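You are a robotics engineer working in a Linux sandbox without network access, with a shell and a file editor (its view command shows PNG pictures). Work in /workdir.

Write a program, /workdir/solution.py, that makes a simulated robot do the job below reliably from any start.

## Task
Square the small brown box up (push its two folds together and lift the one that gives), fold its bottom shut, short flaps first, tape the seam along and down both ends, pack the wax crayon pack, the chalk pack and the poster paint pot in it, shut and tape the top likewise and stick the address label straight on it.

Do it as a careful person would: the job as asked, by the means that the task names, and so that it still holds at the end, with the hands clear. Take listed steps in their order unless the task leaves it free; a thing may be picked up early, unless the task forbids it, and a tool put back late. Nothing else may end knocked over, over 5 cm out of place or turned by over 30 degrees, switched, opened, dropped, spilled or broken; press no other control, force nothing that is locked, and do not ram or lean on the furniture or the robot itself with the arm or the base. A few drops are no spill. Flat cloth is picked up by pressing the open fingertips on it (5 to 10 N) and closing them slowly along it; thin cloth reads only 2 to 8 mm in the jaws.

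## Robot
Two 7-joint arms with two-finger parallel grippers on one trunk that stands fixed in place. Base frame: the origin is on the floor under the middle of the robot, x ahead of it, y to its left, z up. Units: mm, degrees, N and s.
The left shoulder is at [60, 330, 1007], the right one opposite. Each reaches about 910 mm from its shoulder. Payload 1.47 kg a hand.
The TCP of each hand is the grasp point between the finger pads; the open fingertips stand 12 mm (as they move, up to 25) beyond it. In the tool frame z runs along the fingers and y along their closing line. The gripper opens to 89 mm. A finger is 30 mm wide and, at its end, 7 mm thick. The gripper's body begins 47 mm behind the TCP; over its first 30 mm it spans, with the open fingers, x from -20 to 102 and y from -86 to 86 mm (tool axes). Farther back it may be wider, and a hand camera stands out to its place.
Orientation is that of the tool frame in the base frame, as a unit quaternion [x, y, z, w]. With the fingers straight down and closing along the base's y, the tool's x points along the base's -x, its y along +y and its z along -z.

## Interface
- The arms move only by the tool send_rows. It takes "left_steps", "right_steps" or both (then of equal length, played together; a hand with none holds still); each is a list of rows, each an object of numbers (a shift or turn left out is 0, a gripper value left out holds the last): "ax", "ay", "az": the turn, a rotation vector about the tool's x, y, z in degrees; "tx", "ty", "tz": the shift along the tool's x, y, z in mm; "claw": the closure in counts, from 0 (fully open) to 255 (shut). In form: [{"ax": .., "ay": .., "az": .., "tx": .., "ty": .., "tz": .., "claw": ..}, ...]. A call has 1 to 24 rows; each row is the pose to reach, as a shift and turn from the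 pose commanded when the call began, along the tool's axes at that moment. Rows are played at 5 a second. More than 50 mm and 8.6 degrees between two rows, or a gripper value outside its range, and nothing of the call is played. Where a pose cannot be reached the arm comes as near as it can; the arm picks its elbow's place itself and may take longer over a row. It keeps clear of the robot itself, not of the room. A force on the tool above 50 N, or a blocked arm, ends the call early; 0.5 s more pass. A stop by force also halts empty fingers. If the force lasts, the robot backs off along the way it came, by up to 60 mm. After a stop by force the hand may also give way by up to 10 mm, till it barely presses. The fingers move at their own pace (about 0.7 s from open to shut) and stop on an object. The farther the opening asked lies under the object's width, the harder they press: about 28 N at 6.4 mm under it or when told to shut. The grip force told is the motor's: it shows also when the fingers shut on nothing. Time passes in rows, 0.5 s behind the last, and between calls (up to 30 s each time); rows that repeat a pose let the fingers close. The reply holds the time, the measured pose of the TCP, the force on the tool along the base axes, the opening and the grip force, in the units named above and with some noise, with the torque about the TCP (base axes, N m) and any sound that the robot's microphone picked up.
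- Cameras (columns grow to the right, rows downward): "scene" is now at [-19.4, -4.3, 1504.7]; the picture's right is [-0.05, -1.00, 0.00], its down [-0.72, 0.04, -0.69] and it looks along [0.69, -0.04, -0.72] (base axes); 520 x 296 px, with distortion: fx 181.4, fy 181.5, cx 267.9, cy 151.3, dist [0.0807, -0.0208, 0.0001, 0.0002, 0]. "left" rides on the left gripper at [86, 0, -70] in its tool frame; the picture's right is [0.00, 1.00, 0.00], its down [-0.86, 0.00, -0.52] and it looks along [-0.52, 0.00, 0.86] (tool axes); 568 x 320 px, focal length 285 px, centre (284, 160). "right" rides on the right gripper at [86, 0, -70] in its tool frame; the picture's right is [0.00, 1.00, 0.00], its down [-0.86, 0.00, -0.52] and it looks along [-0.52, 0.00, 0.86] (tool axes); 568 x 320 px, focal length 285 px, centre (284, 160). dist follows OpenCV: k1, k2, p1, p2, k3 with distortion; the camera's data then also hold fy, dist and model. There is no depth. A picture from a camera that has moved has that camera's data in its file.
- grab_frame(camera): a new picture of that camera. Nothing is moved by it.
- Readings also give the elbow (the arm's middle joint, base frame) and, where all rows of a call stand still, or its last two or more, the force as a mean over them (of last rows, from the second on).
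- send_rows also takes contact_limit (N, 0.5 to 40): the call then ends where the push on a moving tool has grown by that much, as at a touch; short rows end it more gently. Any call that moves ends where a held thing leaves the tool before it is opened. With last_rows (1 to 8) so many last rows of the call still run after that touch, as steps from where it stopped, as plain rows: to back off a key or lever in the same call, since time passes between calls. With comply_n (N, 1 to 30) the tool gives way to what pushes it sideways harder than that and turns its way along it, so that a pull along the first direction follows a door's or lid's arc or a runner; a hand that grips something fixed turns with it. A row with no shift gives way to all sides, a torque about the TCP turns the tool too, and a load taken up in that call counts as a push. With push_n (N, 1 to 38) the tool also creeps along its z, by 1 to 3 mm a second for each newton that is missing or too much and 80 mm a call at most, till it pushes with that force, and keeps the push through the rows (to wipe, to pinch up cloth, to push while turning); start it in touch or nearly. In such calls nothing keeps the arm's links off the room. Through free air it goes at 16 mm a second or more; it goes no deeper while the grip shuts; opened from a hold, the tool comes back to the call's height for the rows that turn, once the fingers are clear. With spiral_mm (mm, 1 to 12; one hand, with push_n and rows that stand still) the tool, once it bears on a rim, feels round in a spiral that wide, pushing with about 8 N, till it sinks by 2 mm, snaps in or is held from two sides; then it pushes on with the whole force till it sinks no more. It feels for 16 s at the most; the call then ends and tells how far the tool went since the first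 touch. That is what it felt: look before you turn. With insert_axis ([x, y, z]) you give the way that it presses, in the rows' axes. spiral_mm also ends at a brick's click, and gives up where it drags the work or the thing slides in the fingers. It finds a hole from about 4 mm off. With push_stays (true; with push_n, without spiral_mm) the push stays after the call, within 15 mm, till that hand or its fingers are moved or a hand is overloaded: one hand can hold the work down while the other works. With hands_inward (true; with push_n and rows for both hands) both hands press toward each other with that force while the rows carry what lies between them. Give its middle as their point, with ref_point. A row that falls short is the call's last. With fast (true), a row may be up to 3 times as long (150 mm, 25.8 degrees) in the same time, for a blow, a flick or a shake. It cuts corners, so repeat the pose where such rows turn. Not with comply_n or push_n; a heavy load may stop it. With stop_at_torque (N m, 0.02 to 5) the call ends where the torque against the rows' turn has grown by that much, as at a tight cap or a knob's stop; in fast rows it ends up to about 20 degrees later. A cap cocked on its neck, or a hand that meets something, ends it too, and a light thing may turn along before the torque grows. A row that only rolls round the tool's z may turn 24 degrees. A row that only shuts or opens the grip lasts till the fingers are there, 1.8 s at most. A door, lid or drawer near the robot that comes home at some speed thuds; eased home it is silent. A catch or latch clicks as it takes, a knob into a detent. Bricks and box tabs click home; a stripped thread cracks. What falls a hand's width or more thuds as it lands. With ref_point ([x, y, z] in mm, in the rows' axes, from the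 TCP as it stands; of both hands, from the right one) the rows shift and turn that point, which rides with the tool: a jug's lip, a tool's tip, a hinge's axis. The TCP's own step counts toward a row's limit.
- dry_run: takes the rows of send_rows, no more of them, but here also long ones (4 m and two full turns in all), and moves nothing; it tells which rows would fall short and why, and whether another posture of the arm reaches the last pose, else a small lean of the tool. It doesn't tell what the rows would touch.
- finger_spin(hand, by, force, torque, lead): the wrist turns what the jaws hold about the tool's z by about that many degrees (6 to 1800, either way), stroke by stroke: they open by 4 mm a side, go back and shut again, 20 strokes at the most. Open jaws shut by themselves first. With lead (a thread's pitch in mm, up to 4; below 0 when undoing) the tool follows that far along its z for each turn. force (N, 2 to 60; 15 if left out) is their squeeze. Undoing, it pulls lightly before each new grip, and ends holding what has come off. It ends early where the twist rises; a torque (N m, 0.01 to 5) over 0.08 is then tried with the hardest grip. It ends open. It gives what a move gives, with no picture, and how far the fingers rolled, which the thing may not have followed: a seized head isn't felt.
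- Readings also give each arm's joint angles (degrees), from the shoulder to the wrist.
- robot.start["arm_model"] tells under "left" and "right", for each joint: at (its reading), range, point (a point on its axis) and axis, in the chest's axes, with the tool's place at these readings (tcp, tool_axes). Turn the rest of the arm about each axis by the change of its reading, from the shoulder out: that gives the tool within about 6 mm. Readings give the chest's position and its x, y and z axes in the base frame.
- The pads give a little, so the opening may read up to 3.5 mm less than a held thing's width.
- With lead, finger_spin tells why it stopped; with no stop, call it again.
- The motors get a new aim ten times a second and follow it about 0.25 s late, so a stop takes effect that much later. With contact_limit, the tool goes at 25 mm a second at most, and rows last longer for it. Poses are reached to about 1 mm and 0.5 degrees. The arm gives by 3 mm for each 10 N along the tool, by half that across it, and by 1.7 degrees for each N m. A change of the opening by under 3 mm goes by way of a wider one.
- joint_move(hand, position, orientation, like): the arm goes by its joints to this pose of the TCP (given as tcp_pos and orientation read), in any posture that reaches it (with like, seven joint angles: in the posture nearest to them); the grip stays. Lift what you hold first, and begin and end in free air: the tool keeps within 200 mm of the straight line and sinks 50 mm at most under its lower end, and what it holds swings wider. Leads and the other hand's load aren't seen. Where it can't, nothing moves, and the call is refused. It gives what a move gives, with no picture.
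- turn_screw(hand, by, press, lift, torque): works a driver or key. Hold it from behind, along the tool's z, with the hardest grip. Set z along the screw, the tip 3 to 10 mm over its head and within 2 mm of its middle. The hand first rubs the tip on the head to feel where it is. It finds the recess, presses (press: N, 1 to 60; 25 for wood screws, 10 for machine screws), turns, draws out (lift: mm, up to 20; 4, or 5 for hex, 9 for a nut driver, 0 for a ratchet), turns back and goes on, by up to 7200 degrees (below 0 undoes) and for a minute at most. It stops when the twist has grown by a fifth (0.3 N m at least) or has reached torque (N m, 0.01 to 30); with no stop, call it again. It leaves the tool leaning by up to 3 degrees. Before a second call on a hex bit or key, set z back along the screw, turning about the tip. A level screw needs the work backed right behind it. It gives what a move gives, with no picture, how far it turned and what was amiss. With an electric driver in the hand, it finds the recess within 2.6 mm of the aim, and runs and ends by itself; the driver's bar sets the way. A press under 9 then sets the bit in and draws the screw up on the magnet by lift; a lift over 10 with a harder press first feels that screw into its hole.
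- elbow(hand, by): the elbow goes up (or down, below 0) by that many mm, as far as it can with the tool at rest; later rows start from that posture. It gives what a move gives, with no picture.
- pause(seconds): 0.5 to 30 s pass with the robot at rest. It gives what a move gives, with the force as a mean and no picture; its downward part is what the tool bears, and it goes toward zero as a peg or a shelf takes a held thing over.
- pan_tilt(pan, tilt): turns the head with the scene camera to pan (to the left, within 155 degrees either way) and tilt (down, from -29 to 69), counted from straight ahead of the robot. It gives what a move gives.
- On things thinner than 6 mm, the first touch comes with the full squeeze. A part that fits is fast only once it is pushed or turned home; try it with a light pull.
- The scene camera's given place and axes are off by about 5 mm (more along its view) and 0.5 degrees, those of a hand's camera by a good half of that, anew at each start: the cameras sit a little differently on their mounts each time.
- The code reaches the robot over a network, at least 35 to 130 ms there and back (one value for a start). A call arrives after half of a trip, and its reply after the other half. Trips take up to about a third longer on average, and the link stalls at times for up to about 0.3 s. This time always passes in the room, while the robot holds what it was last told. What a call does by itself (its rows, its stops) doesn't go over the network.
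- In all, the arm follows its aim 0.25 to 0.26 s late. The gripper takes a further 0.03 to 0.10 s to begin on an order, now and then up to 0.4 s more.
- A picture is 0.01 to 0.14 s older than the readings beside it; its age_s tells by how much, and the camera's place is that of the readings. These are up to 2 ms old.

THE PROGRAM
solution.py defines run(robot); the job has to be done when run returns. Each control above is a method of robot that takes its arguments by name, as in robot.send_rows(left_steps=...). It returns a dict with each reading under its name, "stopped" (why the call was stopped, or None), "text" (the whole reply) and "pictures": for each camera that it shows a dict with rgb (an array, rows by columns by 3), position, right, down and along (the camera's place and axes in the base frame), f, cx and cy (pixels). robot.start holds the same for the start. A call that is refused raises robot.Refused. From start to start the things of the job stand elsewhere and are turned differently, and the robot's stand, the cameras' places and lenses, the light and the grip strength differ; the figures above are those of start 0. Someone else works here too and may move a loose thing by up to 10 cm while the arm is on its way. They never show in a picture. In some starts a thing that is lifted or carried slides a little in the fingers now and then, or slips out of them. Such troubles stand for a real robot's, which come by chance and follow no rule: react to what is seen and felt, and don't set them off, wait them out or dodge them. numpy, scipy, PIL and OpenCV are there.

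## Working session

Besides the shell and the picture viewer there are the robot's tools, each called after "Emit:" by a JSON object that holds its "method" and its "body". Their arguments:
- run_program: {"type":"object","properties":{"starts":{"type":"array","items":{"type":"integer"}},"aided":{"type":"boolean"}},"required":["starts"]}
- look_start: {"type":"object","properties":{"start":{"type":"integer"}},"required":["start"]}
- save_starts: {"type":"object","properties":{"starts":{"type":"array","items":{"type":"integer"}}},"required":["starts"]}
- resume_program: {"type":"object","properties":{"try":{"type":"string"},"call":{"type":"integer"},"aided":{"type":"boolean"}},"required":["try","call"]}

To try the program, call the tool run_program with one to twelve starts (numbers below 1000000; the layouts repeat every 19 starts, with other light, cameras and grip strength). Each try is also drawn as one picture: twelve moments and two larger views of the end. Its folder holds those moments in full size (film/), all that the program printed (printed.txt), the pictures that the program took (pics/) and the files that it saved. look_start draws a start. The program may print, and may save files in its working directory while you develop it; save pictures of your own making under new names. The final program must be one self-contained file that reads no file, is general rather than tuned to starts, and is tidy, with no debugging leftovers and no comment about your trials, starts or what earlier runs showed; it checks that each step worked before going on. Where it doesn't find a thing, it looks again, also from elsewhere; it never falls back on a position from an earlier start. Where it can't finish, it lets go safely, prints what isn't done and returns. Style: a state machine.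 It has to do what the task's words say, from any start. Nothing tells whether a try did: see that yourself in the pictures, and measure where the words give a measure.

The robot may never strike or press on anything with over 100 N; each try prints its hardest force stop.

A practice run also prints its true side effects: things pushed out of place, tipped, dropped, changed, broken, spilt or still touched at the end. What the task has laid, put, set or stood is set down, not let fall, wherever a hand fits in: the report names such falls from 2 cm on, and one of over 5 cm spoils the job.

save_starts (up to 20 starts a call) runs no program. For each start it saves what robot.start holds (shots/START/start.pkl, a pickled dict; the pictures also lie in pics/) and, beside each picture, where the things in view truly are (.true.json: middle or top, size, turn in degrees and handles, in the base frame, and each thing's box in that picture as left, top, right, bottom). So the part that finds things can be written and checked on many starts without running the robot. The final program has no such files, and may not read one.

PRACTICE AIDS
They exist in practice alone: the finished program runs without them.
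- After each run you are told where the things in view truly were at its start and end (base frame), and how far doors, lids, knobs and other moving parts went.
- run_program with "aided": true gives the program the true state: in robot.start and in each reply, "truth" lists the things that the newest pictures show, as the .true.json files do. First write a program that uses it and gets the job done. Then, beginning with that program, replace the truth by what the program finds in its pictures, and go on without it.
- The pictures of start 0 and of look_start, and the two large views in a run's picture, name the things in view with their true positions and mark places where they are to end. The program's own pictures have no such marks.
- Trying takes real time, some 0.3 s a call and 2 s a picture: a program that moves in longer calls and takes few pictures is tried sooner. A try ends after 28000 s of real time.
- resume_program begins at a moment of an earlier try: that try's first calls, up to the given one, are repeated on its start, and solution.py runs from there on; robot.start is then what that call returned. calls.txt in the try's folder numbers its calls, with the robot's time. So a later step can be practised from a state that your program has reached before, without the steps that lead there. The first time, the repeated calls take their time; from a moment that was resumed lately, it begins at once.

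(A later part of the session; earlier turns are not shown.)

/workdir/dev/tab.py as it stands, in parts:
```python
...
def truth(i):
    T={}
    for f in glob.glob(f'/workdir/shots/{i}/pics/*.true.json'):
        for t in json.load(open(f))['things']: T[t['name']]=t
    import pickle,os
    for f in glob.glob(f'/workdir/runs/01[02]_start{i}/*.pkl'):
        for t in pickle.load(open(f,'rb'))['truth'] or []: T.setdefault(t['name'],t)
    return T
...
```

```bash
cd /workdir; for f in 12 13 14 16 18 19 20 21; do echo "#### e$f"; cat dev/e$f.py; done
```

```text
#### e12
def run(robot):
    b=Bot(robot); b.snap('scene')
    HA=np.array([729,-282,905.]); HB=np.array([536,-169,905.]); d=az(-33)
    RL=lean(-33,25); RR=rot(Z,-33)@rot(Y,-22)@OUT
    b.grip(right=255,left=255)
    pa=flappose(RR,HA,-d,-12,60); pb=flappose(RL,HB,d,-12,60)
    b.go(right=(np.array([660,-260,1060.]),RR)); rep(b,'r'); print(J(b,'right'))
    b.go(right=(pa[0]+[0,0,45],RR),left=(pb[0]+[-60,60,80],RL)); rep(b,'pre')
    b.go(right=pa,left=pb); rep(b,'pre'); b.snap('scene'); b.snap('left','l0'); b.snap('right','r0')
    for phi,r in[(10,60),(30,58),(60,55),(90,52),(110,50),(128,50)]:
        dual(b,[dict(right=flappose(RR,HA,-d,phi,r),left=flappose(RL,HB,d,phi,r))],step=8,contact_limit=20); rep(b,phi)
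    b.snap('scene'); b.snap('left','l1'); b.snap('right','r1')
    for phi,r in[(110,50),(90,52),(60,55),(30,58)]:
        dual(b,[dict(right=flappose(RR,HA,-d,phi,r),left=flappose(RL,HB,d,phi,r))],step=8); rep(b,phi)
    b.go(right=(b.cmd['right'][0]+[-30,0,60],RR),left=(b.cmd['left'][0]+[-60,60,80],RL)); b.snap('scene'); b.snap('left','l2'); rep(b,'off')
#### e13
C=np.array([633,-227,909.]); L=az(148); N=az(58)
RL=tool(L,30,35); RR=tool(L,0,-35)
def run(robot):
    b=Bot(robot); b.snap('scene')
    b.go(left=(np.array([430,50,1080.]),RL))
    HA=np.array([728,-286,905.]); R1=rot(Z,-32)@rot(Y,-10)@OUT
    b.go(right=flappose(R1,HA,L,40,58)); rep(b,'r')
    for phi,r in[(62,55),(90,52),(120,48),(146,48)]:
        dual(b,[dict(right=flappose(R1,HA,L,phi,r))],step=12); rep(b,phi,'r')
    dual(b,[dict(right=flappose(R1,HA,L,phi,r)) for phi,r in[(120,48),(90,50),(60,70)]],step=15); rep(b,'back','r')
    b.go(right=(b.cmd['right'][0]+[-30,-20,80],R1))
    HL=C+76.75*N; HR=C-76.75*N
    pl=flappose(RL,HL,-N,-14,62); pr=flappose(RR,HR,N,-14,62)
    b.go(right=(pr[0]+[0,0,60],RR)); b.go(left=(pl[0]+[0,0,60],RL),right=pr); b.go(left=pl); rep(b,'pre'); print(J(b,'left'),J(b,'right'))
    for phi,r in[(10,62),(30,60),(60,57),(80,55),(93,55)]:
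        dual(b,[dict(right=flappose(RR,HR,N,phi,r),left=flappose(RL,HL,-N,phi,r))],step=8); rep(b,phi)
    b.snap('scene'); b.snap('left','l1')
    dual(b,[dict(right=flappose(RR,HR,N,phi,r),left=flappose(RL,HL,-N,phi,r)) for phi,r in[(60,57),(30,60),(10,70)]],step=12); rep(b,'back')
    b.go(right=(b.cmd['right'][0]+[-20,-40,60],RR),left=(b.cmd['left'][0]+[-60,60,80],RL)); b.snap('scene'); rep(b,'off')
    b.go(right=(np.array([560,-500,1020.]),OUT))
    b.grip(right=140)
    pickgun(b,[854,-575.3,759],10)
    b.snap('scene'); rep(b)
#### e14
def run(robot):
    b=Bot(robot); C,L,N=boxframe(b); print(C,L); rep(b)
    RH=frame(-Z,x=-N); RL=tool(L,30,35); RR=tool(L,0,-35)
    hold=C-36*N+[0,0,13-4-10]
    b.go(right=(b.cmd['right'][0]*[1,1,0]+[0,0,1030],b.cmd['right'][1]))
    b.go(right=(hold+[0,0,120],RH),claw={'right':0}); print(J(b,'right'))
    b.go(right=(hold,RH),step=20,contact_limit=15); rep(b,'hold')
    C,L,N=boxframe(b); HL=C+76.75*N+50*L; HR=C-76.75*N
    pl=flappose(RL,HL,-N,-14,62)
    b.go(left=(pl[0]+[0,0,60],RL)); b.go(left=pl); rep(b,'pre')
    for phi,r in[(10,62),(30,60),(60,55),(80,50),(96,48)]:
        dual(b,[dict(left=flappose(RL,HL,-N,phi,r))],step=8,contact_limit=20); rep(b,phi)
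    b.snap('scene'); b.snap('left','l1')
    b.go(right=(hold+[0,0,110]-10*N,RH),step=20); rep(b,'rup')
    pr=flappose(RR,HR,N,-14,62)
    b.go(right=(pr[0]+[0,0,50],RR),claw={'right':255}); b.go(right=pr); rep(b,'pre')
    for phi,r in[(30,60),(60,55),(80,50),(96,48)]:
        dual(b,[dict(right=flappose(RR,HR,N,phi,r))],step=8,contact_limit=20); rep(b,phi)
    b.snap('scene'); b.snap('left','l2')
    dual(b,[dict(right=flappose(RR,HR,N,phi,r),left=flappose(RL,HL,-N,phi,r)) for phi,r in[(60,52),(30,60),(10,70)]],step=12); rep(b,'back')
    b.go(right=(b.cmd['right'][0]+[-20,-40,60],RR),left=(b.cmd['left'][0]+[-60,60,80],RL)); b.snap('scene'); rep(b,'off')
    b.go(right=(np.array([560,-500,1020.]),OUT))
    b.grip(right=140)
    pickgun(b,[854,-575.3,759],10)
    b.snap('scene'); rep(b)
#### e16
def run(robot):
    b=Bot(robot); C,L,N=boxframe(b); print(C,L); rep(b)
    for S in(N,-N):
        b.go(left=rollpose(C,L,S,0,70),claw={'left':claw_of(45)})
        b.go(left=rollpose(C,L,S,0),step=25); b.grip(left=255); rep(b,'pinch','l')
        dual(b,[dict(left=rollpose(C,L,S,phi)) for phi in(15,30,50,70)],step=8); rep(b,70,'l')
        if S is N:
            p,R=b.cmd['right']; b.go(right=(p+[0,0,110]-10*N,R),step=20); rep(b,'rup','l')
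            b.go(right=(np.array([560,-500,1020.]),OUT))
        dual(b,[dict(left=rollpose(C,L,S,phi)) for phi in(55,36)],step=10); rep(b,'back','l')
        b.grip(left=claw_of(22)); rep(b,'open','l'); b.go(left=rollpose(C,L,S,36,70),step=25); rep(b,'off','l')
        C,L,N2=boxframe(b)
    N=N2
    RP=tool(L,40,0); P=C+75*L
    b.go(left=tip(P+[0,0,130],RP,13),claw={'left':0})
    b.grip(right=140)
    pickgun(b,[854,-575.3,759],10)
    for h in(50,30,15,9):
        b.go(left=tip(P+[0,0,h],RP,13),step=10); rep(b,h,'l')
    b.snap('left','l2'); b.snap('scene'); rep(b); print(boxframe(b))
#### e18
def run(robot):
    b=Bot(robot); C,L,N=boxframe(b); a=np.degrees(np.arctan2(N[1],N[0])); C[2]=911
    G=lambda s,z,th:gp(C+s*L+z*Z,a,th)
    def show(tag):
        p,R=b.meas('right'); c=p-GU*R[:,0]+33*R[:,1]; f=b.force('right')
        print(tag,'s%.0f n%.0f z%.0f'%((c-C)@L,(c-C)@N,(c-C)[2]),'F %.1f %.1f %.1f'%(f@L,f@N,f[2]),'w',b.last['right_gripper_width'],'| lF',b.force('left'),bs(b.last),snd(b))
    p,R=b.cmd['right']
    smooth(b,'right',p+[0,0,120],R,25,6)
    smooth(b,'right',*G(-150,30,5),25,6); show('above')
    smooth(b,'right',*G(-140,-50,-15),20,6); show('side')
    b.go(right=G(-110,-50,-15),step=5,contact_limit=2); show('touch')
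    p,R=b.cmd['right']; s0=(p-GU*R[:,0]+33*R[:,1]-C)@L+4
    push(b,'left',22,-Z,push_stays=True,rows=10); show('hold'); print(b.last['text'][-300:])
    b.go(right=G(s0,-50,-15),step=5); show('press')
    for z in(-25,-5):
        b.go(right=G(s0,z,-15),step=5); show('up')
    for t in(30,60,90):
        t=np.radians(t); b.go(right=G(s0+10-10*np.cos(t),14*np.sin(t)+2,-10),step=4); show('corner')
    for s,z in((-105,14),(-90,10),(-60,8),(-30,8),(0,8)):
        b.go(right=G(s,z,-5),step=6); show('top')
    b.go(right=G(0,30,-5),step=6); show('lift')
    b.go(right=G(0,50,-5),step=6); show('lift')
    p,R=b.cmd['left']; b.go(left=(p+60*Z+50*L,R),step=15); show('loff')
    b.go(left=cam_pose(C+150*L+120*N+190*Z,C-40*L,rot(Z,-30)@-N)); b.snap('left','l1')
    b.snap('scene'); print([n for n in things(b.last) if 'box' not in n]); gs(b)
#### e19
def run(robot):
    b=Bot(robot); C,L,N=boxframe(b); a=np.degrees(np.arctan2(N[1],N[0])); C[2]=911
    G=lambda s,z,th:gp(C+s*L+z*Z,a,th)
    def show(tag):
        p,R=b.meas('right'); c=p-GU*R[:,0]+33*R[:,1]; f=b.force('right')
        print(tag,'s%.0f n%.0f z%.0f'%((c-C)@L,(c-C)@N,(c-C)[2]),'F %.1f %.1f %.1f'%(f@L,f@N,f[2]),'w',b.last['right_gripper_width'],'| lF',b.force('left'),bs(b.last)[:22],snd(b))
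    p,R=b.cmd['left']; b.go(left=(p+40*Z+30*L,R),step=15)
    RS=tool(L,20,45,0)
    b.go(left=tip(C+55*N+10*L+70*Z+40*N,RS,26),claw={'left':255})
    b.go(left=touchpose(RS,C+55*N+10*L+4*Z,-Z),step=20); push(b,'left',18,-Z,push_stays=True,rows=10); show('hold'); print(J(b,'left'))
    for s,z,th in((40,8,10),(80,8,30),(110,8,45)):
        b.go(right=G(s,z,th),step=8); show('top')
    print(J(b,'right'))
    for t in(30,60,90):
        r=np.radians(t); b.go(right=G(113+8*np.sin(r),8*np.cos(r),45+t/90*25),step=4); show('corner')
    for z in(-25,-50,-76):
        b.go(right=G(121,z,70),step=6); show('down')
    print(J(b,'right'))
    for th in(55,45,40,35,30):
        b.go(right=G(122,-76,th),step=8,turn=3); show('tilt%d'%th)
    b.go(right=G(150,-76,30),step=6); show('away')
    b.go(right=G(170,40,30),step=15); show('away')
    b.go(right=G(0,80,10),step=25); show('away')
    p,R=b.cmd['left']; b.go(left=(p+60*Z+50*N,R),step=15)
    b.go(left=cam_pose(C+290*L+120*N+100*Z,C+100*L-30*Z,rot(Z,-30)@-N),claw={'left':0}); b.snap('left','l1')
#### e20
def run(robot):
    b=Bot(robot); C,L,N=boxframe(b); a=np.degrees(np.arctan2(N[1],N[0])); C[2]=911
    G=lambda s,z,th:gp(C+s*L+z*Z,a,th)
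    def show(tag):
        p,R=b.meas('right'); c=p-GU*R[:,0]+33*R[:,1]; f=b.force('right')
        print(tag,'t%.1f'%b.last['clock'],'s%.1f n%.1f z%.1f'%((c-C)@L,(c-C)@N,(c-C)[2]),'F %.1f %.1f %.1f'%(f@L,f@N,f[2]),'w',b.last['right_gripper_width'],bs(b.last)[:18],snd(b))
        return (c-C)@L
    b.go(right=G(40,10,10),step=8); show('top')
    for s,z,th in((70,11,30),(108,10.5,50)):
        b.go(right=G(s,z,th),step=8); show('top')
    for t in(0,30,60,90):
        r=np.radians(t); b.go(right=G(113.5+11*np.sin(r),11*np.cos(r)-1,55+t/90*15),step=4); show('corner')
    b.go(right=G(124.5,-8,70),step=4); s=show('in')
    for z,n in((-30,2),(-52,3.5),(-76,5)):
        push(b,'right',n,-L,rows=4); s=show('push')
        b.go(right=G(s,z,70),step=5); s=show('down')
    b.go(right=G(s+2,-76,70),step=5); s=show('ease')
    for th in(55,50,45,40,35,30):
        b.go(right=G(s+max(0,(42-th)*.4),-76,th),step=8,turn=3); show('tilt%d'%th)
        if 'snap' in b.last['text']: break
    b.go(right=G(150,-76,th),step=6); show('away')
    b.go(right=G(170,40,30),step=15); show('away')
    b.go(right=G(0,80,10),step=25); show('away')
    p,R=b.cmd['left']; b.go(left=(p+60*Z+50*N,R),step=15)
    b.go(left=cam_pose(C+290*L+120*N+100*Z,C+100*L-30*Z,rot(Z,-30)@-N),claw={'left':0}); b.snap('left','l1')
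#### e21
def run(robot):
    b=Bot(robot); C,L,N=boxframe(b); a=np.degrees(np.arctan2(N[1],N[0])); C[2]=911
    G=lambda s,z,th:gp(C+s*L+z*Z,a,th)
    def show(tag):
        p,R=b.meas('right'); c=p-GU*R[:,0]+33*R[:,1]; f=b.force('right')
        print(tag,'t%.1f'%b.last['clock'],'s%.1f n%.1f z%.1f'%((c-C)@L,(c-C)@N,(c-C)[2]),'F %.1f %.1f %.1f'%(f@L,f@N,f[2]),'w',b.last['right_gripper_width'],bs(b.last)[:18],snd(b))
        return (c-C)@L
    s=show('start'); z=-53
    for th in(55,48,44,40,36,32,28):
        t=np.radians(th); bl=-11.3*np.sin(t)+26.1*np.cos(t)
        b.go(right=G(s+max(0,bl-12)-.5,z,th),step=8,turn=3); show('tilt%d'%th)
        if 'snap' in b.last['text']: break
    if 'snap' not in b.last['text']:
        for dz in(10,20,30):
            b.go(right=G(s+bl-12,z-dz,40),step=5); show('down')
        for d in range(15,150,15):
            b.go(right=G(s+bl-12+d,z-30,40),step=8); show('away')
            if 'snap' in b.last['text']: break
    b.go(right=G(170,40,30),step=15); show('away')
    b.go(right=G(0,80,10),step=25); show('away')
    p,R=b.cmd['left']; b.go(left=(p+90*Z+50*N+100*L,R),step=15)
    b.go(left=cam_pose(C+320*L+60*N+140*Z,C+100*L-30*Z,rot(Z,-15)@-N),claw={'left':0}); b.snap('left','l1')
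```

```bash
cd /workdir; for f in 22 23 24 25; do echo "#### e$f"; cat dev/e$f.py; done; for f in kin ikscan hand vis tab mont; do echo "#### $f"; cat dev/$f.py; done
```

```text
#### e22
def run(robot):
    b=Bot(robot); up(b,'left',40)
    b.go(left=(np.array([450,50,1050.]),b.cmd['left'][1]))
    putgun(b,[854,-575.3,759],10)
    C,L,N=boxframe(b); C[2]=0; rep(b)
    def flip(t,back=0):
        M=rot(L,t); c=C+Z*(732+90+45*max(0,np.sin(np.radians(t)))**.5)
        return c+M@((100+back)*L-76.75*N-71*Z), M@frame(-L,x=-Z)
    RH=frame(-Z,x=-N)
    b.go(right=(C+Z*1020-10*L,RH),claw={'right':0}); b.go(right=(C+Z*927-10*L,RH)); push(b,'right',25,-Z,push_stays=True,rows=8); rep(b,'hold')
    p,R=flip(0,90)
    jmove(b,'left',p+100*Z,R,[100,105,-60,76,77,-33,-156]); print(J(b,'left'))
    b.go(left=(p,R),claw={'left':claw_of(26)}); b.snap('left','l0')
    b.go(left=flip(0,42),step=20); rep(b,'near','l')
    b.go(left=flip(0,20),step=5); rep(b,'in','l')
    b.go(left=flip(0,0),step=5); rep(b,'in','l')
    b.grip(left=255); rep(b,'pinch','l')
    up(b,'right',30); b.go(right=(np.array([560,-520,1050.]),RH))
    for ts in((2,6,15,30),(45,60,75,90),(105,120,135,150),(165,172)):
        dual(b,[dict(left=flip(t)) for t in ts],step=15); b.snap('scene'); rep(b,ts[-1],'l'); print(J(b,'left'),b.last['left_torque'])
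    p,R=flip(180); b.go(left=(p+12*Z,R),step=8); b.go(left=(p-10*Z,R),step=5,contact_limit=3); rep(b,'down','l')
    b.grip(left=claw_of(18)); rep(b,'open','l'); p=b.cmd['left'][0]
    b.go(left=(p+70*L,R),step=10); rep(b,'off','l'); b.go(left=(p+120*L+100*Z,R))
    b.go(right=cam_pose(C+1180*Z,C+700*Z,-Y),claw={'right':0}); b.snap('right','r0'); rep(b)
    for n,t in things(b.last).items():
        if n in('small brown box','small brown box inside'): print(t)
#### e23
def upframe(b):
    b.snap('scene'); t=things(b.last)['small brown box']; L=az(t['yaw']+180); N=rot(Z,-90)@L
    return np.array(t['centre'])*[1,1,0]-76.75*N,L,N
def item(b,n):
    t=things(b.last).get(n); return t and (t['centre'],t['yaw'],t['tilt'])
def run(robot):
    b=Bot(robot); jmove(b,'left',[400,300,1080],OUT,[0,0,0,90,0,90,0])
    C,L,N=upframe(b); RH=frame(-Z,x=-L); P=C+15*L
    b.go(right=(P+960*Z,RH),claw={'right':claw_of(20)}); b.go(right=(P+812*Z,RH),step=25,contact_limit=4); rep(b,'in','r')
    for w,z in((55,808),(68,802),(80,796),(89,790)):
        b.go(right=(P+z*Z,RH),claw={'right':claw_of(w)}); rep(b,w,'r')
    b.grip(right=claw_of(20)); b.go(right=(P+980*Z,RH)); rep(b,'out','r')
    for name,c,yaw,w,h,z0 in(('wax crayon pack',[598,2],3,55,22,740),('chalk pack',[593,90],-4,48,36,762)):
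        R=rot(Z,yaw)@OUT; g=np.array([*c,730+h+13.])+R[:,0]*15
        b.go(right=(g*[1,1,0]+980*Z-[30,40,0],R),claw={'right':claw_of(w+22)}); b.go(right=(g+70*Z,R)); b.snap('right','i%d'%w); b.go(right=(g,R),step=25); b.grip(right=255); rep(b,'grip','r')
        b.go(right=(g+60*Z,R),step=20); b.go(right=(g*[1,1,0]+980*Z-[30,40,0],R),step=30); b.snap('right','h%d'%w); print(item(b,name))
        C,L,N=upframe(b); R=frame(-Z,x=rot(Z,30)@-L); P=C+20*L
        b.go(right=(P+980*Z,R),step=30); b.snap('right','o%d'%w)
        b.go(right=(P+(z0+h+3)*Z,R),step=25,contact_limit=3); rep(b,'set','r'); print(item(b,name))
        b.grip(right=claw_of(w+5)); rep(b,'open','r'); b.snap('right','s%d'%w)
        up(b,'right',25); b.grip(right=claw_of(20)); b.go(right=(P+980*Z,R)); rep(b,'out','r'); print(item(b,name))
    b.go(right=cam_pose(C+1130*Z,C+700*Z,-Y),claw={'right':0}); b.snap('right','r0'); rep(b)
    b.go(right=(np.array([450,-450,1080.]),OUT))
    b.grip(left=0)
    b.go(left=cam_pose([660,40,960],[780,40,805],-Y)); b.snap('left','lab0')
    b.go(left=cam_pose([680,170,900],[750,40,800],az(-150))); b.snap('left','lab1')
    print([t for n,t in things(b.last).items() if 'label' in n])
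#### e24
def lab(b):
    return [(t['centre'],t['yaw'],t['tilt']) for n,t in things(b.last).items() if 'address' in n]
def P(p,a,dip):
    z=az(a)*np.cos(np.radians(dip))-Z*np.sin(np.radians(dip))
    return np.array(p,float),frame(z,x=az(a+90))
def run(robot):
    b=Bot(robot); C,L,N=boxframe(b); C[2]=911; print(C,L); a=np.degrees(np.arctan2(-L[1],-L[0]))
    up(b,'right',100); b.go(right=(np.array([500,-450,1050.]),OUT)); b.go(left=(np.array([480,0,1000.]),b.cmd['left'][1])); jmove(b,'left',[520,200,1030.],OUT,[0,0,0,90,0,90,0]); print(J(b,'left'),b.meas('left')[0])
    if b.meas('left')[0][1]<190: return
    r=jmove(b,'left',*P([640,150,950],0,0),[45,47,-8,111,-137,70,-100]); print(J(b,'left'),r['stopped'])
    b.go(left=P([660,40,860],0,0),claw={'left':claw_of(20)})
    b.go(left=P([690,40,822],0,15)); b.go(left=P([713,40,809],0,15),step=15); rep(b,'in','l'); print(J(b,'left'))
    b.grip(left=255); rep(b,'pinch','l')
    if b.meas('left')[0][2]>815: return
    b.go(left=P([705,40,860],0,15),step=10); b.go(left=P([660,20,1040],0,0),step=15)
    n=39
    Q=lambda s,h,dip:P(C+n*N+s*L+h*Z,a,dip)
    b.go(right=cam_pose(C-200*N+130*Z,C+n*N+30*Z,-L),claw={'right':0})
    b.go(left=Q(60,135,0),step=20); b.snap('right','r0'); 
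    def show(tag):
        b.snap('right','r_'+tag); l=lab(b); rep(b,tag,'l')
        if l: d=np.array(l[0][0])-C; print('   s%.0f n%.0f z%.0f'%(d@L,d@N,d[2]),l[0][1:],snd(b))
    show('a')
    for s,h,dip in((60,100,0),(68,70,5),(78,45,12),(86,25,20),(88,20,25)):
        b.go(left=Q(s,h,dip),step=6); show('h%d'%h)
#### e25
def lab(b):
    return [(t['centre'],t['yaw'],t['tilt']) for n,t in things(b.last).items() if 'address' in n]
def run(robot):
    b=Bot(robot); C,L,N=boxframe(b); C[2]=911; print(C,L); n=38
    def show(tag):
        b.snap('right','r_'+tag); l=lab(b); rep(b,tag)
        if l: d=np.array(l[0][0])-C; print('   s%.0f n%.0f z%.0f'%(d@L,d@N,d[2]),l[0][1:],snd(b))
    RH=frame(-Z,x=L); RH=frame(-Z,x=rot(Z,-90)@L)
    RH=frame(-Z,x=-N)
    b.go(right=(b.cmd['right'][0]+60*Z,b.cmd['right'][1])); b.go(right=(C+n*N-20*L+70*Z,RH),claw={'right':claw_of(70)}); print(J(b,'right'))
    b.go(right=(C+n*N-20*L+24*Z,RH),step=15); push(b,'right',12,-Z,push_stays=True,rows=6); show('press')
    p,R=b.cmd['left']; b.go(left=(p+4*Z,R),claw={'left':claw_of(10)}); show('open')
    for d in (10,20,35,60):
        b.go(left=(p+4*Z+d*L,R),step=5); show('d%d'%d)
    b.go(left=(p+60*Z+120*L,R),step=20)
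    up(b,'right',25); b.go(right=(C+n*N+35*L+45*Z,RH)); show('before'); b.go(right=(C+n*N+35*L+24*Z,RH),step=10); push(b,'right',12,-Z,rows=6); up(b,'right',40)
    b.go(right=cam_pose(C-200*N+130*Z,C+n*N+30*Z,-L),claw={'right':0}); show('end')
    b.go(right=cam_pose(C-60*N+230*Z,C,-L)); show('top'); print([t for n,t in things(b.last).items() if 'address' in n])
#### kin
import numpy as np, pickle
from scipy.spatial.transform import Rotation as Rot
def rodr(a,t):
    K=np.array([[0,-a[2],a[1]],[a[2],0,-a[0]],[-a[1],a[0],0]]); return np.eye(3)+np.sin(t)*K+(1-np.cos(t))*K@K
class Kin:
    def __init__(s,m,chest=(0,0,1007.)):
        s.at=np.array(m['at']); s.rng=np.array(m['range']); s.pt=np.array(m['point'])+chest; s.ax=np.array(m['axis']); s.ax/=np.linalg.norm(s.ax,axis=1)[:,None]
        s.tcp=np.array(m['tcp'])+chest; s.R=np.array(m['tool_axes']).T
    def fk(s,q,full=False):
        R=np.eye(3); t=np.zeros(3); P=[];A=[]
        for i in range(7):
            P.append(R@s.pt[i]+t); A.append(R@s.ax[i])
            Ri=rodr(s.ax[i],np.radians(q[i]-s.at[i])); t=t+R@(s.pt[i]-Ri@s.pt[i]); R=R@Ri
        p=R@s.tcp+t
        if full: return p,R@s.R,np.array(P),np.array(A)
        return p,R@s.R
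    def ik(s,p,R,q,it=60):
        q=np.array(q,float)
        for k in range(it):
            p1,R1,P,A=s.fk(q,True)
            e=np.r_[p-p1,200*Rot.from_matrix(R@R1.T).as_rotvec()]
            if np.linalg.norm(e)<.3: break
            J=np.vstack([np.cross(A,p1-P).T,200*A.T])
            free=np.ones(7,bool)
            for _ in range(2):
                Jf=J*free; dq=np.degrees(Jf.T@np.linalg.solve(Jf@Jf.T+100*np.eye(6),e)); dq*=min(1,20/np.abs(dq).max())
                free&=~(((q+dq)<s.rng[:,0]+2)|((q+dq)>s.rng[:,1]-2))
            q=np.clip(q+dq,s.rng[:,0]+2,s.rng[:,1]-2)
        return q,np.linalg.norm(e)
def load(i=16):
    st=pickle.load(open(f'/workdir/shots/{i}/start.pkl','rb'))
    return {h:Kin(st['arm_model'][h]) for h in('left','right')}
if __name__=='__main__':
    np.set_printoptions(precision=1,suppress=True,linewidth=150)
    K=load()
    for h,k in K.items():
        p,R,P,A=k.fk(np.zeros(7),True); print(h,p,R,P,A,sep='\n')
    print(K['right'].fk([78.3, -34.5, -44.4, 119.7, -23.4, 86.7, -139.2]))
#### ikscan
import sys; sys.path.insert(0,'/workdir/dev')
from explore_lib import *
from kin import load
K=load()
def track(k,poses,q):
    out=[]
    for p,R in poses:
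        q,e=k.ik(p,R,q); out.append((q,e))
    return out
def scan(h,poses,n=40,top=5):
    rng=np.random.default_rng(0); res=[]; k=K[h]
    for i in range(n):
        q0=rng.uniform([-170,-100,-170,20,-170,-80,-170],[170,100,170,160,170,170,170])
        q,e=k.ik(*poses[0],q0,150)
        if e>1: continue
        o=track(k,poses,q)
        if max(e for _,e in o)<2:
            Q=np.array([q for q,_ in o]); m=np.minimum(Q-k.rng[:,0],k.rng[:,1]-Q).min()
            res.append((round(m),Q[0].round().astype(int),Q[-1].round().astype(int),k.fk(Q[0],True)[2][3].round(),'min|j6| %d'%np.abs(Q[:,5]).min()))
    for r in sorted(res,key=lambda r:-r[0])[:top]: print(*r)
    if not res: print('none')
#### hand
import numpy as np
from scipy.spatial import cKDTree
def boxpts(lo,hi,s=8):
    ax=[np.linspace(a,b,max(2,int(np.ceil((b-a)/s))+1)) for a,b in zip(lo,hi)]
    P=np.stack(np.meshgrid(*ax,indexing='ij'),-1).reshape(-1,3)
    return P[(np.isclose(P,lo)|np.isclose(P,hi)).any(1)]
def cyl(r,z0,z1,c=(0,0),s=10):
    t=np.linspace(0,2*np.pi,int(6.3*r/s)+4); z=np.linspace(z0,z1,int((z1-z0)/s)+2)
    return np.array([[c[0]+r*np.cos(a),c[1]+r*np.sin(a),b] for a in t for b in z])
def seg(a,b,hx,n=6):
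    return np.array([[x,*(np.array(a)+(np.array(b)-a)*k)] for k in np.linspace(0,1,n) for x in(-hx,0,hx)])
def hand(w):
    dz=np.interp(w,[0,53,89],[0,2,13]); ky=np.interp(w,[0,53,89],[52,75,88]); kz=np.interp(w,[0,53,89],[-35,-50,-68])
    f=np.vstack([boxpts([-15,w/2,-18-dz],[15,w/2+6.5,26-dz],6),boxpts([-10,w/2+6.5,-20-dz],[10,w/2+13,16-dz],6),seg([w/2+18,-20-dz],[ky,kz],14),seg([ky,kz],[50,min(-47,kz-20)],9,4)])
    parts=dict(fingers=np.vstack([f,f*[1,-1,1]]),body=np.vstack([boxpts([-22,-52,-100],[32,52,-47]),boxpts([-36,-48,-155],[36,48,-100],10)]),
      black=boxpts([-55,-20,-120],[-30,20,-82]),cam=np.vstack([boxpts([75,-22,-98],[112,22,-66]),np.array([[38+47*k,y,-122+32*k] for k in np.linspace(0,1,7) for y in(-10,10)])]),wrist=cyl(42,-290,-155))
    return parts
def world(pose,w):
    p,R=pose; return {k:v@R.T+p for k,v in hand(w).items()}
def gap(A,B):
    best=(1e9,)
    for kb,vb in B.items():
        t=cKDTree(vb)
        for ka,va in A.items():
            d=t.query(va)[0].min()
            if d<best[0]: best=(round(d),ka,kb)
    return best
#### vis
import numpy as np, cv2, pickle
np.set_printoptions(precision=1,suppress=True,linewidth=160)
def L(n): return pickle.load(open(n+'.pkl','rb'))
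def proj(p,P):
    d=np.asarray(P,float)-p['position']; z=d@p['along']
    x,y=(d@p['right'])/z,(d@p['down'])/z
    if 'dist' in p:
        r=x*x+y*y; k=1+p['dist'][0]*r+p['dist'][1]*r*r; x,y=x*k,y*k
    return np.stack([p['cx']+p['f']*x,p['cy']+p['f']*y],-1)
def ray(p,u,v):
    return p['along']+p['right']*(u-p['cx'])/p['f']+p['down']*(v-p['cy'])/p['f']
def onz(p,u,v,z):
    d=ray(p,u,v); return p['position']+d*(z-p['position'][2])/d[2]
def ortho(p,z,x0,x1,y0,y1,s):
    xs=np.arange(x1,x0,-1/s); ys=np.arange(y1,y0,-1/s)
    P=np.stack([*np.meshgrid(xs,ys,indexing='ij'),np.full((len(xs),len(ys)),z)],-1)
    uv=(proj(p,P)-.5).astype(np.float32)
    im=cv2.remap(p['rgb'][:,:,::-1],uv[...,0],uv[...,1],cv2.INTER_CUBIC)
    im=np.clip(im*1.5,0,255).astype(np.uint8)
    st=20 if s<5 else 10
    for x in range(int(np.ceil(x0/st))*st+st,int(x1),st):
        r=int((x1-x)*s); im[r,::4]=(0,255,0); cv2.putText(im,str(x),(0,r-2),0,.4,(0,255,255))
    for y in range(int(np.ceil(y0/st))*st+st,int(y1),st):
        c=int((y1-y)*s); im[::4,c]=(0,255,0); cv2.putText(im,str(y),(c,10),0,.35,(0,255,255))
    return im
#### tab
import json,glob,numpy as np,cv2
np.set_printoptions(precision=0,suppress=True,linewidth=200)
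def truth(i):
    T={}
    for f in glob.glob(f'/workdir/shots/{i}/pics/*.true.json'):
        for t in json.load(open(f))['things']: T[t['name']]=t
    import pickle,os
    for f in glob.glob(f'/workdir/runs/01[02]_start{i}/*.pkl'):
        for t in pickle.load(open(f,'rb'))['truth'] or []: T.setdefault(t['name'],t)
    return T
if __name__=='__main__':
  ims=[]
  for i in range(19):
    T=truth(i); b=T['small brown box']; c=np.array(b['centre'][:2]); y=np.radians(b['yaw']); e=-np.array([np.cos(y),np.sin(y)])
    A=c+110*e; C=c-260*e
    im=np.full((330,540,3),255,np.uint8)
    P=lambda p:(int((330-p[1])*.5),int((1050-p[0])*.5))
    a=np.array([e[1],-e[0]])
    cv2.polylines(im,[np.array([P(q) for q in (A+125*a,A-125*a,C-125*a,C+125*a)])],True,(0,80,160))
    for n,t in T.items():
        if 'box' in n or 'size' not in t: continue
        yy=np.radians(t['yaw']); u=np.array([np.cos(yy),np.sin(yy)]); v=np.array([-u[1],u[0]]); s=t['size']; cc=np.array(t['centre'][:2])
        cv2.polylines(im,[np.array([P(cc+k*u*s[0]/2+l*v*s[1]/2) for k,l in((1,1),(1,-1),(-1,-1),(-1,1))])],True,(0,0,0))
    for r in(725,830): cv2.circle(im,P((60,330)),r//2,(255,0,0)); cv2.circle(im,P((60,-330)),r//2,(0,160,0))
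    for x in range(400,1001,100): cv2.putText(im,str(x),(0,P((x,0))[1]),0,.35,(0,0,0))
    for x in range(-700,301,100): cv2.putText(im,str(x),(P((0,x))[0]-10,325),0,.3,(0,0,0))
    cv2.putText(im,str(i),(500,20),0,.6,(0,0,255)); ims.append(im)
    print(i,'A',A,'C',C,'yaw',b['yaw'],'reachL',np.hypot(*(A-[60,330])).round(),'reachR',np.hypot(*(C-[60,-330])).round(),[ (n[:5],t['centre'][:2],t['yaw']) for n,t in T.items() if 'feeder' in n or 'tape' in n])
  ims.append(ims[0]*0)
  cv2.imwrite('m.png',np.vstack([np.hstack(ims[i:i+4]) for i in range(0,20,4)]))
#### mont
import sys,cv2,numpy as np
# usage: mont.py out cols scale files... (suffix :r rotates by 180)
out,cols,sc=sys.argv[1],int(sys.argv[2]),float(sys.argv[3]); ims=[]
for f in sys.argv[4:]:
    r=f.endswith(':r'); f=f[:-2] if r else f
    im=cv2.imread(f)
    if im is None: print('missing',f); continue
    if r: im=im[::-1,::-1].copy()
    im=cv2.resize(im,(int(568*sc),int(320*sc)),interpolation=cv2.INTER_CUBIC if sc>1 else cv2.INTER_AREA)
    cv2.putText(im,f.split('/')[-1][:-4],(4,14),0,.5,(0,255,255),1); ims.append(im)
while len(ims)%cols: ims.append(ims[0]*0)
cv2.imwrite(out,np.vstack([np.hstack(ims[i:i+cols]) for i in range(0,len(ims),cols)]))
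```

```bash
cd /workdir; python dev/mont.py m.png 3 1 runs/010_start0/sc.png runs/010_start0/r1.png runs/010_start0/l1.png runs/010_start4/sc.png runs/010_start4/r1.png runs/010_start4/l1.png runs/010_start5/sc.png runs/010_start5/r1.png runs/010_start5/l1.png; python - <<'E'
import sys; sys.path.insert(0,'dev')
from tab import truth
for n,t in truth(0).items(): print({k:v for k,v in t.items() if k not in('box',)})
E
```

```text
{'name': 'small brown box', 'centre': [693.0, -188.0, 734.0], 'size': [220.0, 101.0, 4.0], 'yaw': -94.0, 'tilt': 0, 'foot_top_z': [732.0, 735.0]}
{'name': 'wax crayon pack', 'centre': [578.0, 16.0, 741.0], 'size': [55.0, 95.0, 22.0], 'yaw': -89.0, 'tilt': 0, 'foot_top_z': [730.0, 752.0]}
{'name': 'small brown box inside', 'top': [649.0, -185.0, 810.0], 'size': [208.0, 138.0], 'yaw': -94.0}
{'name': 'chalk pack', 'centre': [627.0, 155.0, 748.0], 'size': [48.0, 86.0, 36.0], 'yaw': 70.0, 'tilt': 0, 'foot_top_z': [730.0, 766.0]}
{'name': 'poster paint pot', 'centre': [742.0, 216.0, 758.0], 'size': [48.0, 48.0, 56.0], 'yaw': -159.0, 'tilt': 0, 'foot_top_z': [730.0, 786.0]}
{'name': 'address label', 'centre': [848.0, 35.0, 805.0], 'size': [70.0, 164.0, 0.0], 'yaw': -92.0, 'tilt': 0, 'foot_top_z': [804.0, 806.0]}
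{'name': 'small brown box front bottom flap', 'centre': [605.0, -181.0, 734.0], 'handles': [[578.0, -144.0, 734.0]], 'moves': 'turns', 'axis': [0.08, 1.0, 0.0], 'pivot': [643.0, -184.0, 734.0], 'now': 0.0, 'shut_open': [90.0, 0.0]}
{'name': 'small brown box left bottom flap', 'centre': [611.0, -147.0, 740.0], 'handles': [[580.0, -168.0, 741.0]], 'moves': 'turns', 'axis': [-0.08, -1.0, 0.03], 'pivot': [649.0, -150.0, 740.0], 'now': 0.0, 'shut_open': [90.0, 0.0]}
{'name': 'small brown box back bottom flap', 'centre': [593.0, -331.0, 743.0], 'handles': [[561.0, -364.0, 743.0]], 'moves': 'turns', 'axis': [-0.08, -1.0, 0.0], 'pivot': [631.0, -334.0, 743.0], 'now': 0.0, 'shut_open': [90.0, 0.0]}
{'name': 'small brown box right bottom flap', 'centre': [594.0, -366.0, 736.0], 'handles': [[566.0, -340.0, 736.0]], 'moves': 'turns', 'axis': [0.08, 1.0, -0.03], 'pivot': [632.0, -369.0, 736.0], 'now': -0.0, 'shut_open': [90.0, 0.0]}
{'name': 'small brown box left wall', 'centre': [696.0, -153.0, 740.0], 'moves': 'turns', 'axis': [-1.0, 0.08, 0.0], 'pivot': [690.0, -228.0, 741.0], 'now': 2.0, 'shut_open': [90.0, 0.0]}
{'name': 'small brown box back wall', 'centre': [682.0, -338.0, 743.0], 'moves': 'turns', 'axis': [-1.0, 0.08, 0.0], 'pivot': [673.0, -447.0, 741.0], 'now': 178.0, 'shut_open': [90.0, 0.0]}
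{'name': 'small brown box left top flap', 'centre': [781.0, -160.0, 740.0], 'handles': [[810.0, -162.0, 740.0]], 'moves': 'turns', 'axis': [0.08, 1.0, -0.03], 'pivot': [743.0, -157.0, 740.0], 'now': 0.0, 'shut_open': [90.0, 0.0]}
{'name': 'small brown box front top flap', 'centre': [782.0, -195.0, 734.0], 'handles': [[812.0, -198.0, 734.0]], 'moves': 'turns', 'axis': [-0.08, -1.0, 0.0], 'pivot': [744.0, -192.0, 734.0], 'now': 0.0, 'shut_open': [90.0, 0.0]}
{'name': 'small brown box back top flap', 'centre': [770.0, -345.0, 743.0], 'handles': [[800.0, -347.0, 743.0]], 'moves': 'turns', 'axis': [0.08, 1.0, 0.0], 'pivot': [732.0, -342.0, 743.0], 'now': 0.0, 'shut_open': [90.0, 0.0]}
{'name': 'red tape gun', 'centre': [708.0, -544.0, 759.0], 'size': [307.0, 125.0, 58.0], 'yaw': 6.0, 'tilt': 0, 'foot_top_z': [730.0, 788.0], 'handles': [[617.0, -571.0, 759.0]]}
{'name': 'small brown box right wall', 'centre': [679.0, -373.0, 736.0], 'moves': 'turns', 'axis': [-1.0, 0.08, 0.0], 'pivot': [685.0, -298.0, 735.0], 'now': 2.0, 'shut_open': [90.0, 0.0]}
{'name': 'small brown box right top flap', 'centre': [764.0, -379.0, 736.0], 'handles': [[793.0, -382.0, 736.0]], 'moves': 'turns', 'axis': [-0.08, -1.0, 0.03], 'pivot': [726.0, -376.0, 736.0], 'now': -0.0, 'shut_open': [90.0, 0.0]}
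{'name': 'label feeder', 'centre': [849.0, 35.0, 767.0], 'size': [120.0, 118.0, 75.0], 'yaw': -92.0, 'tilt': 0, 'foot_top_z': [730.0, 805.0]}
```

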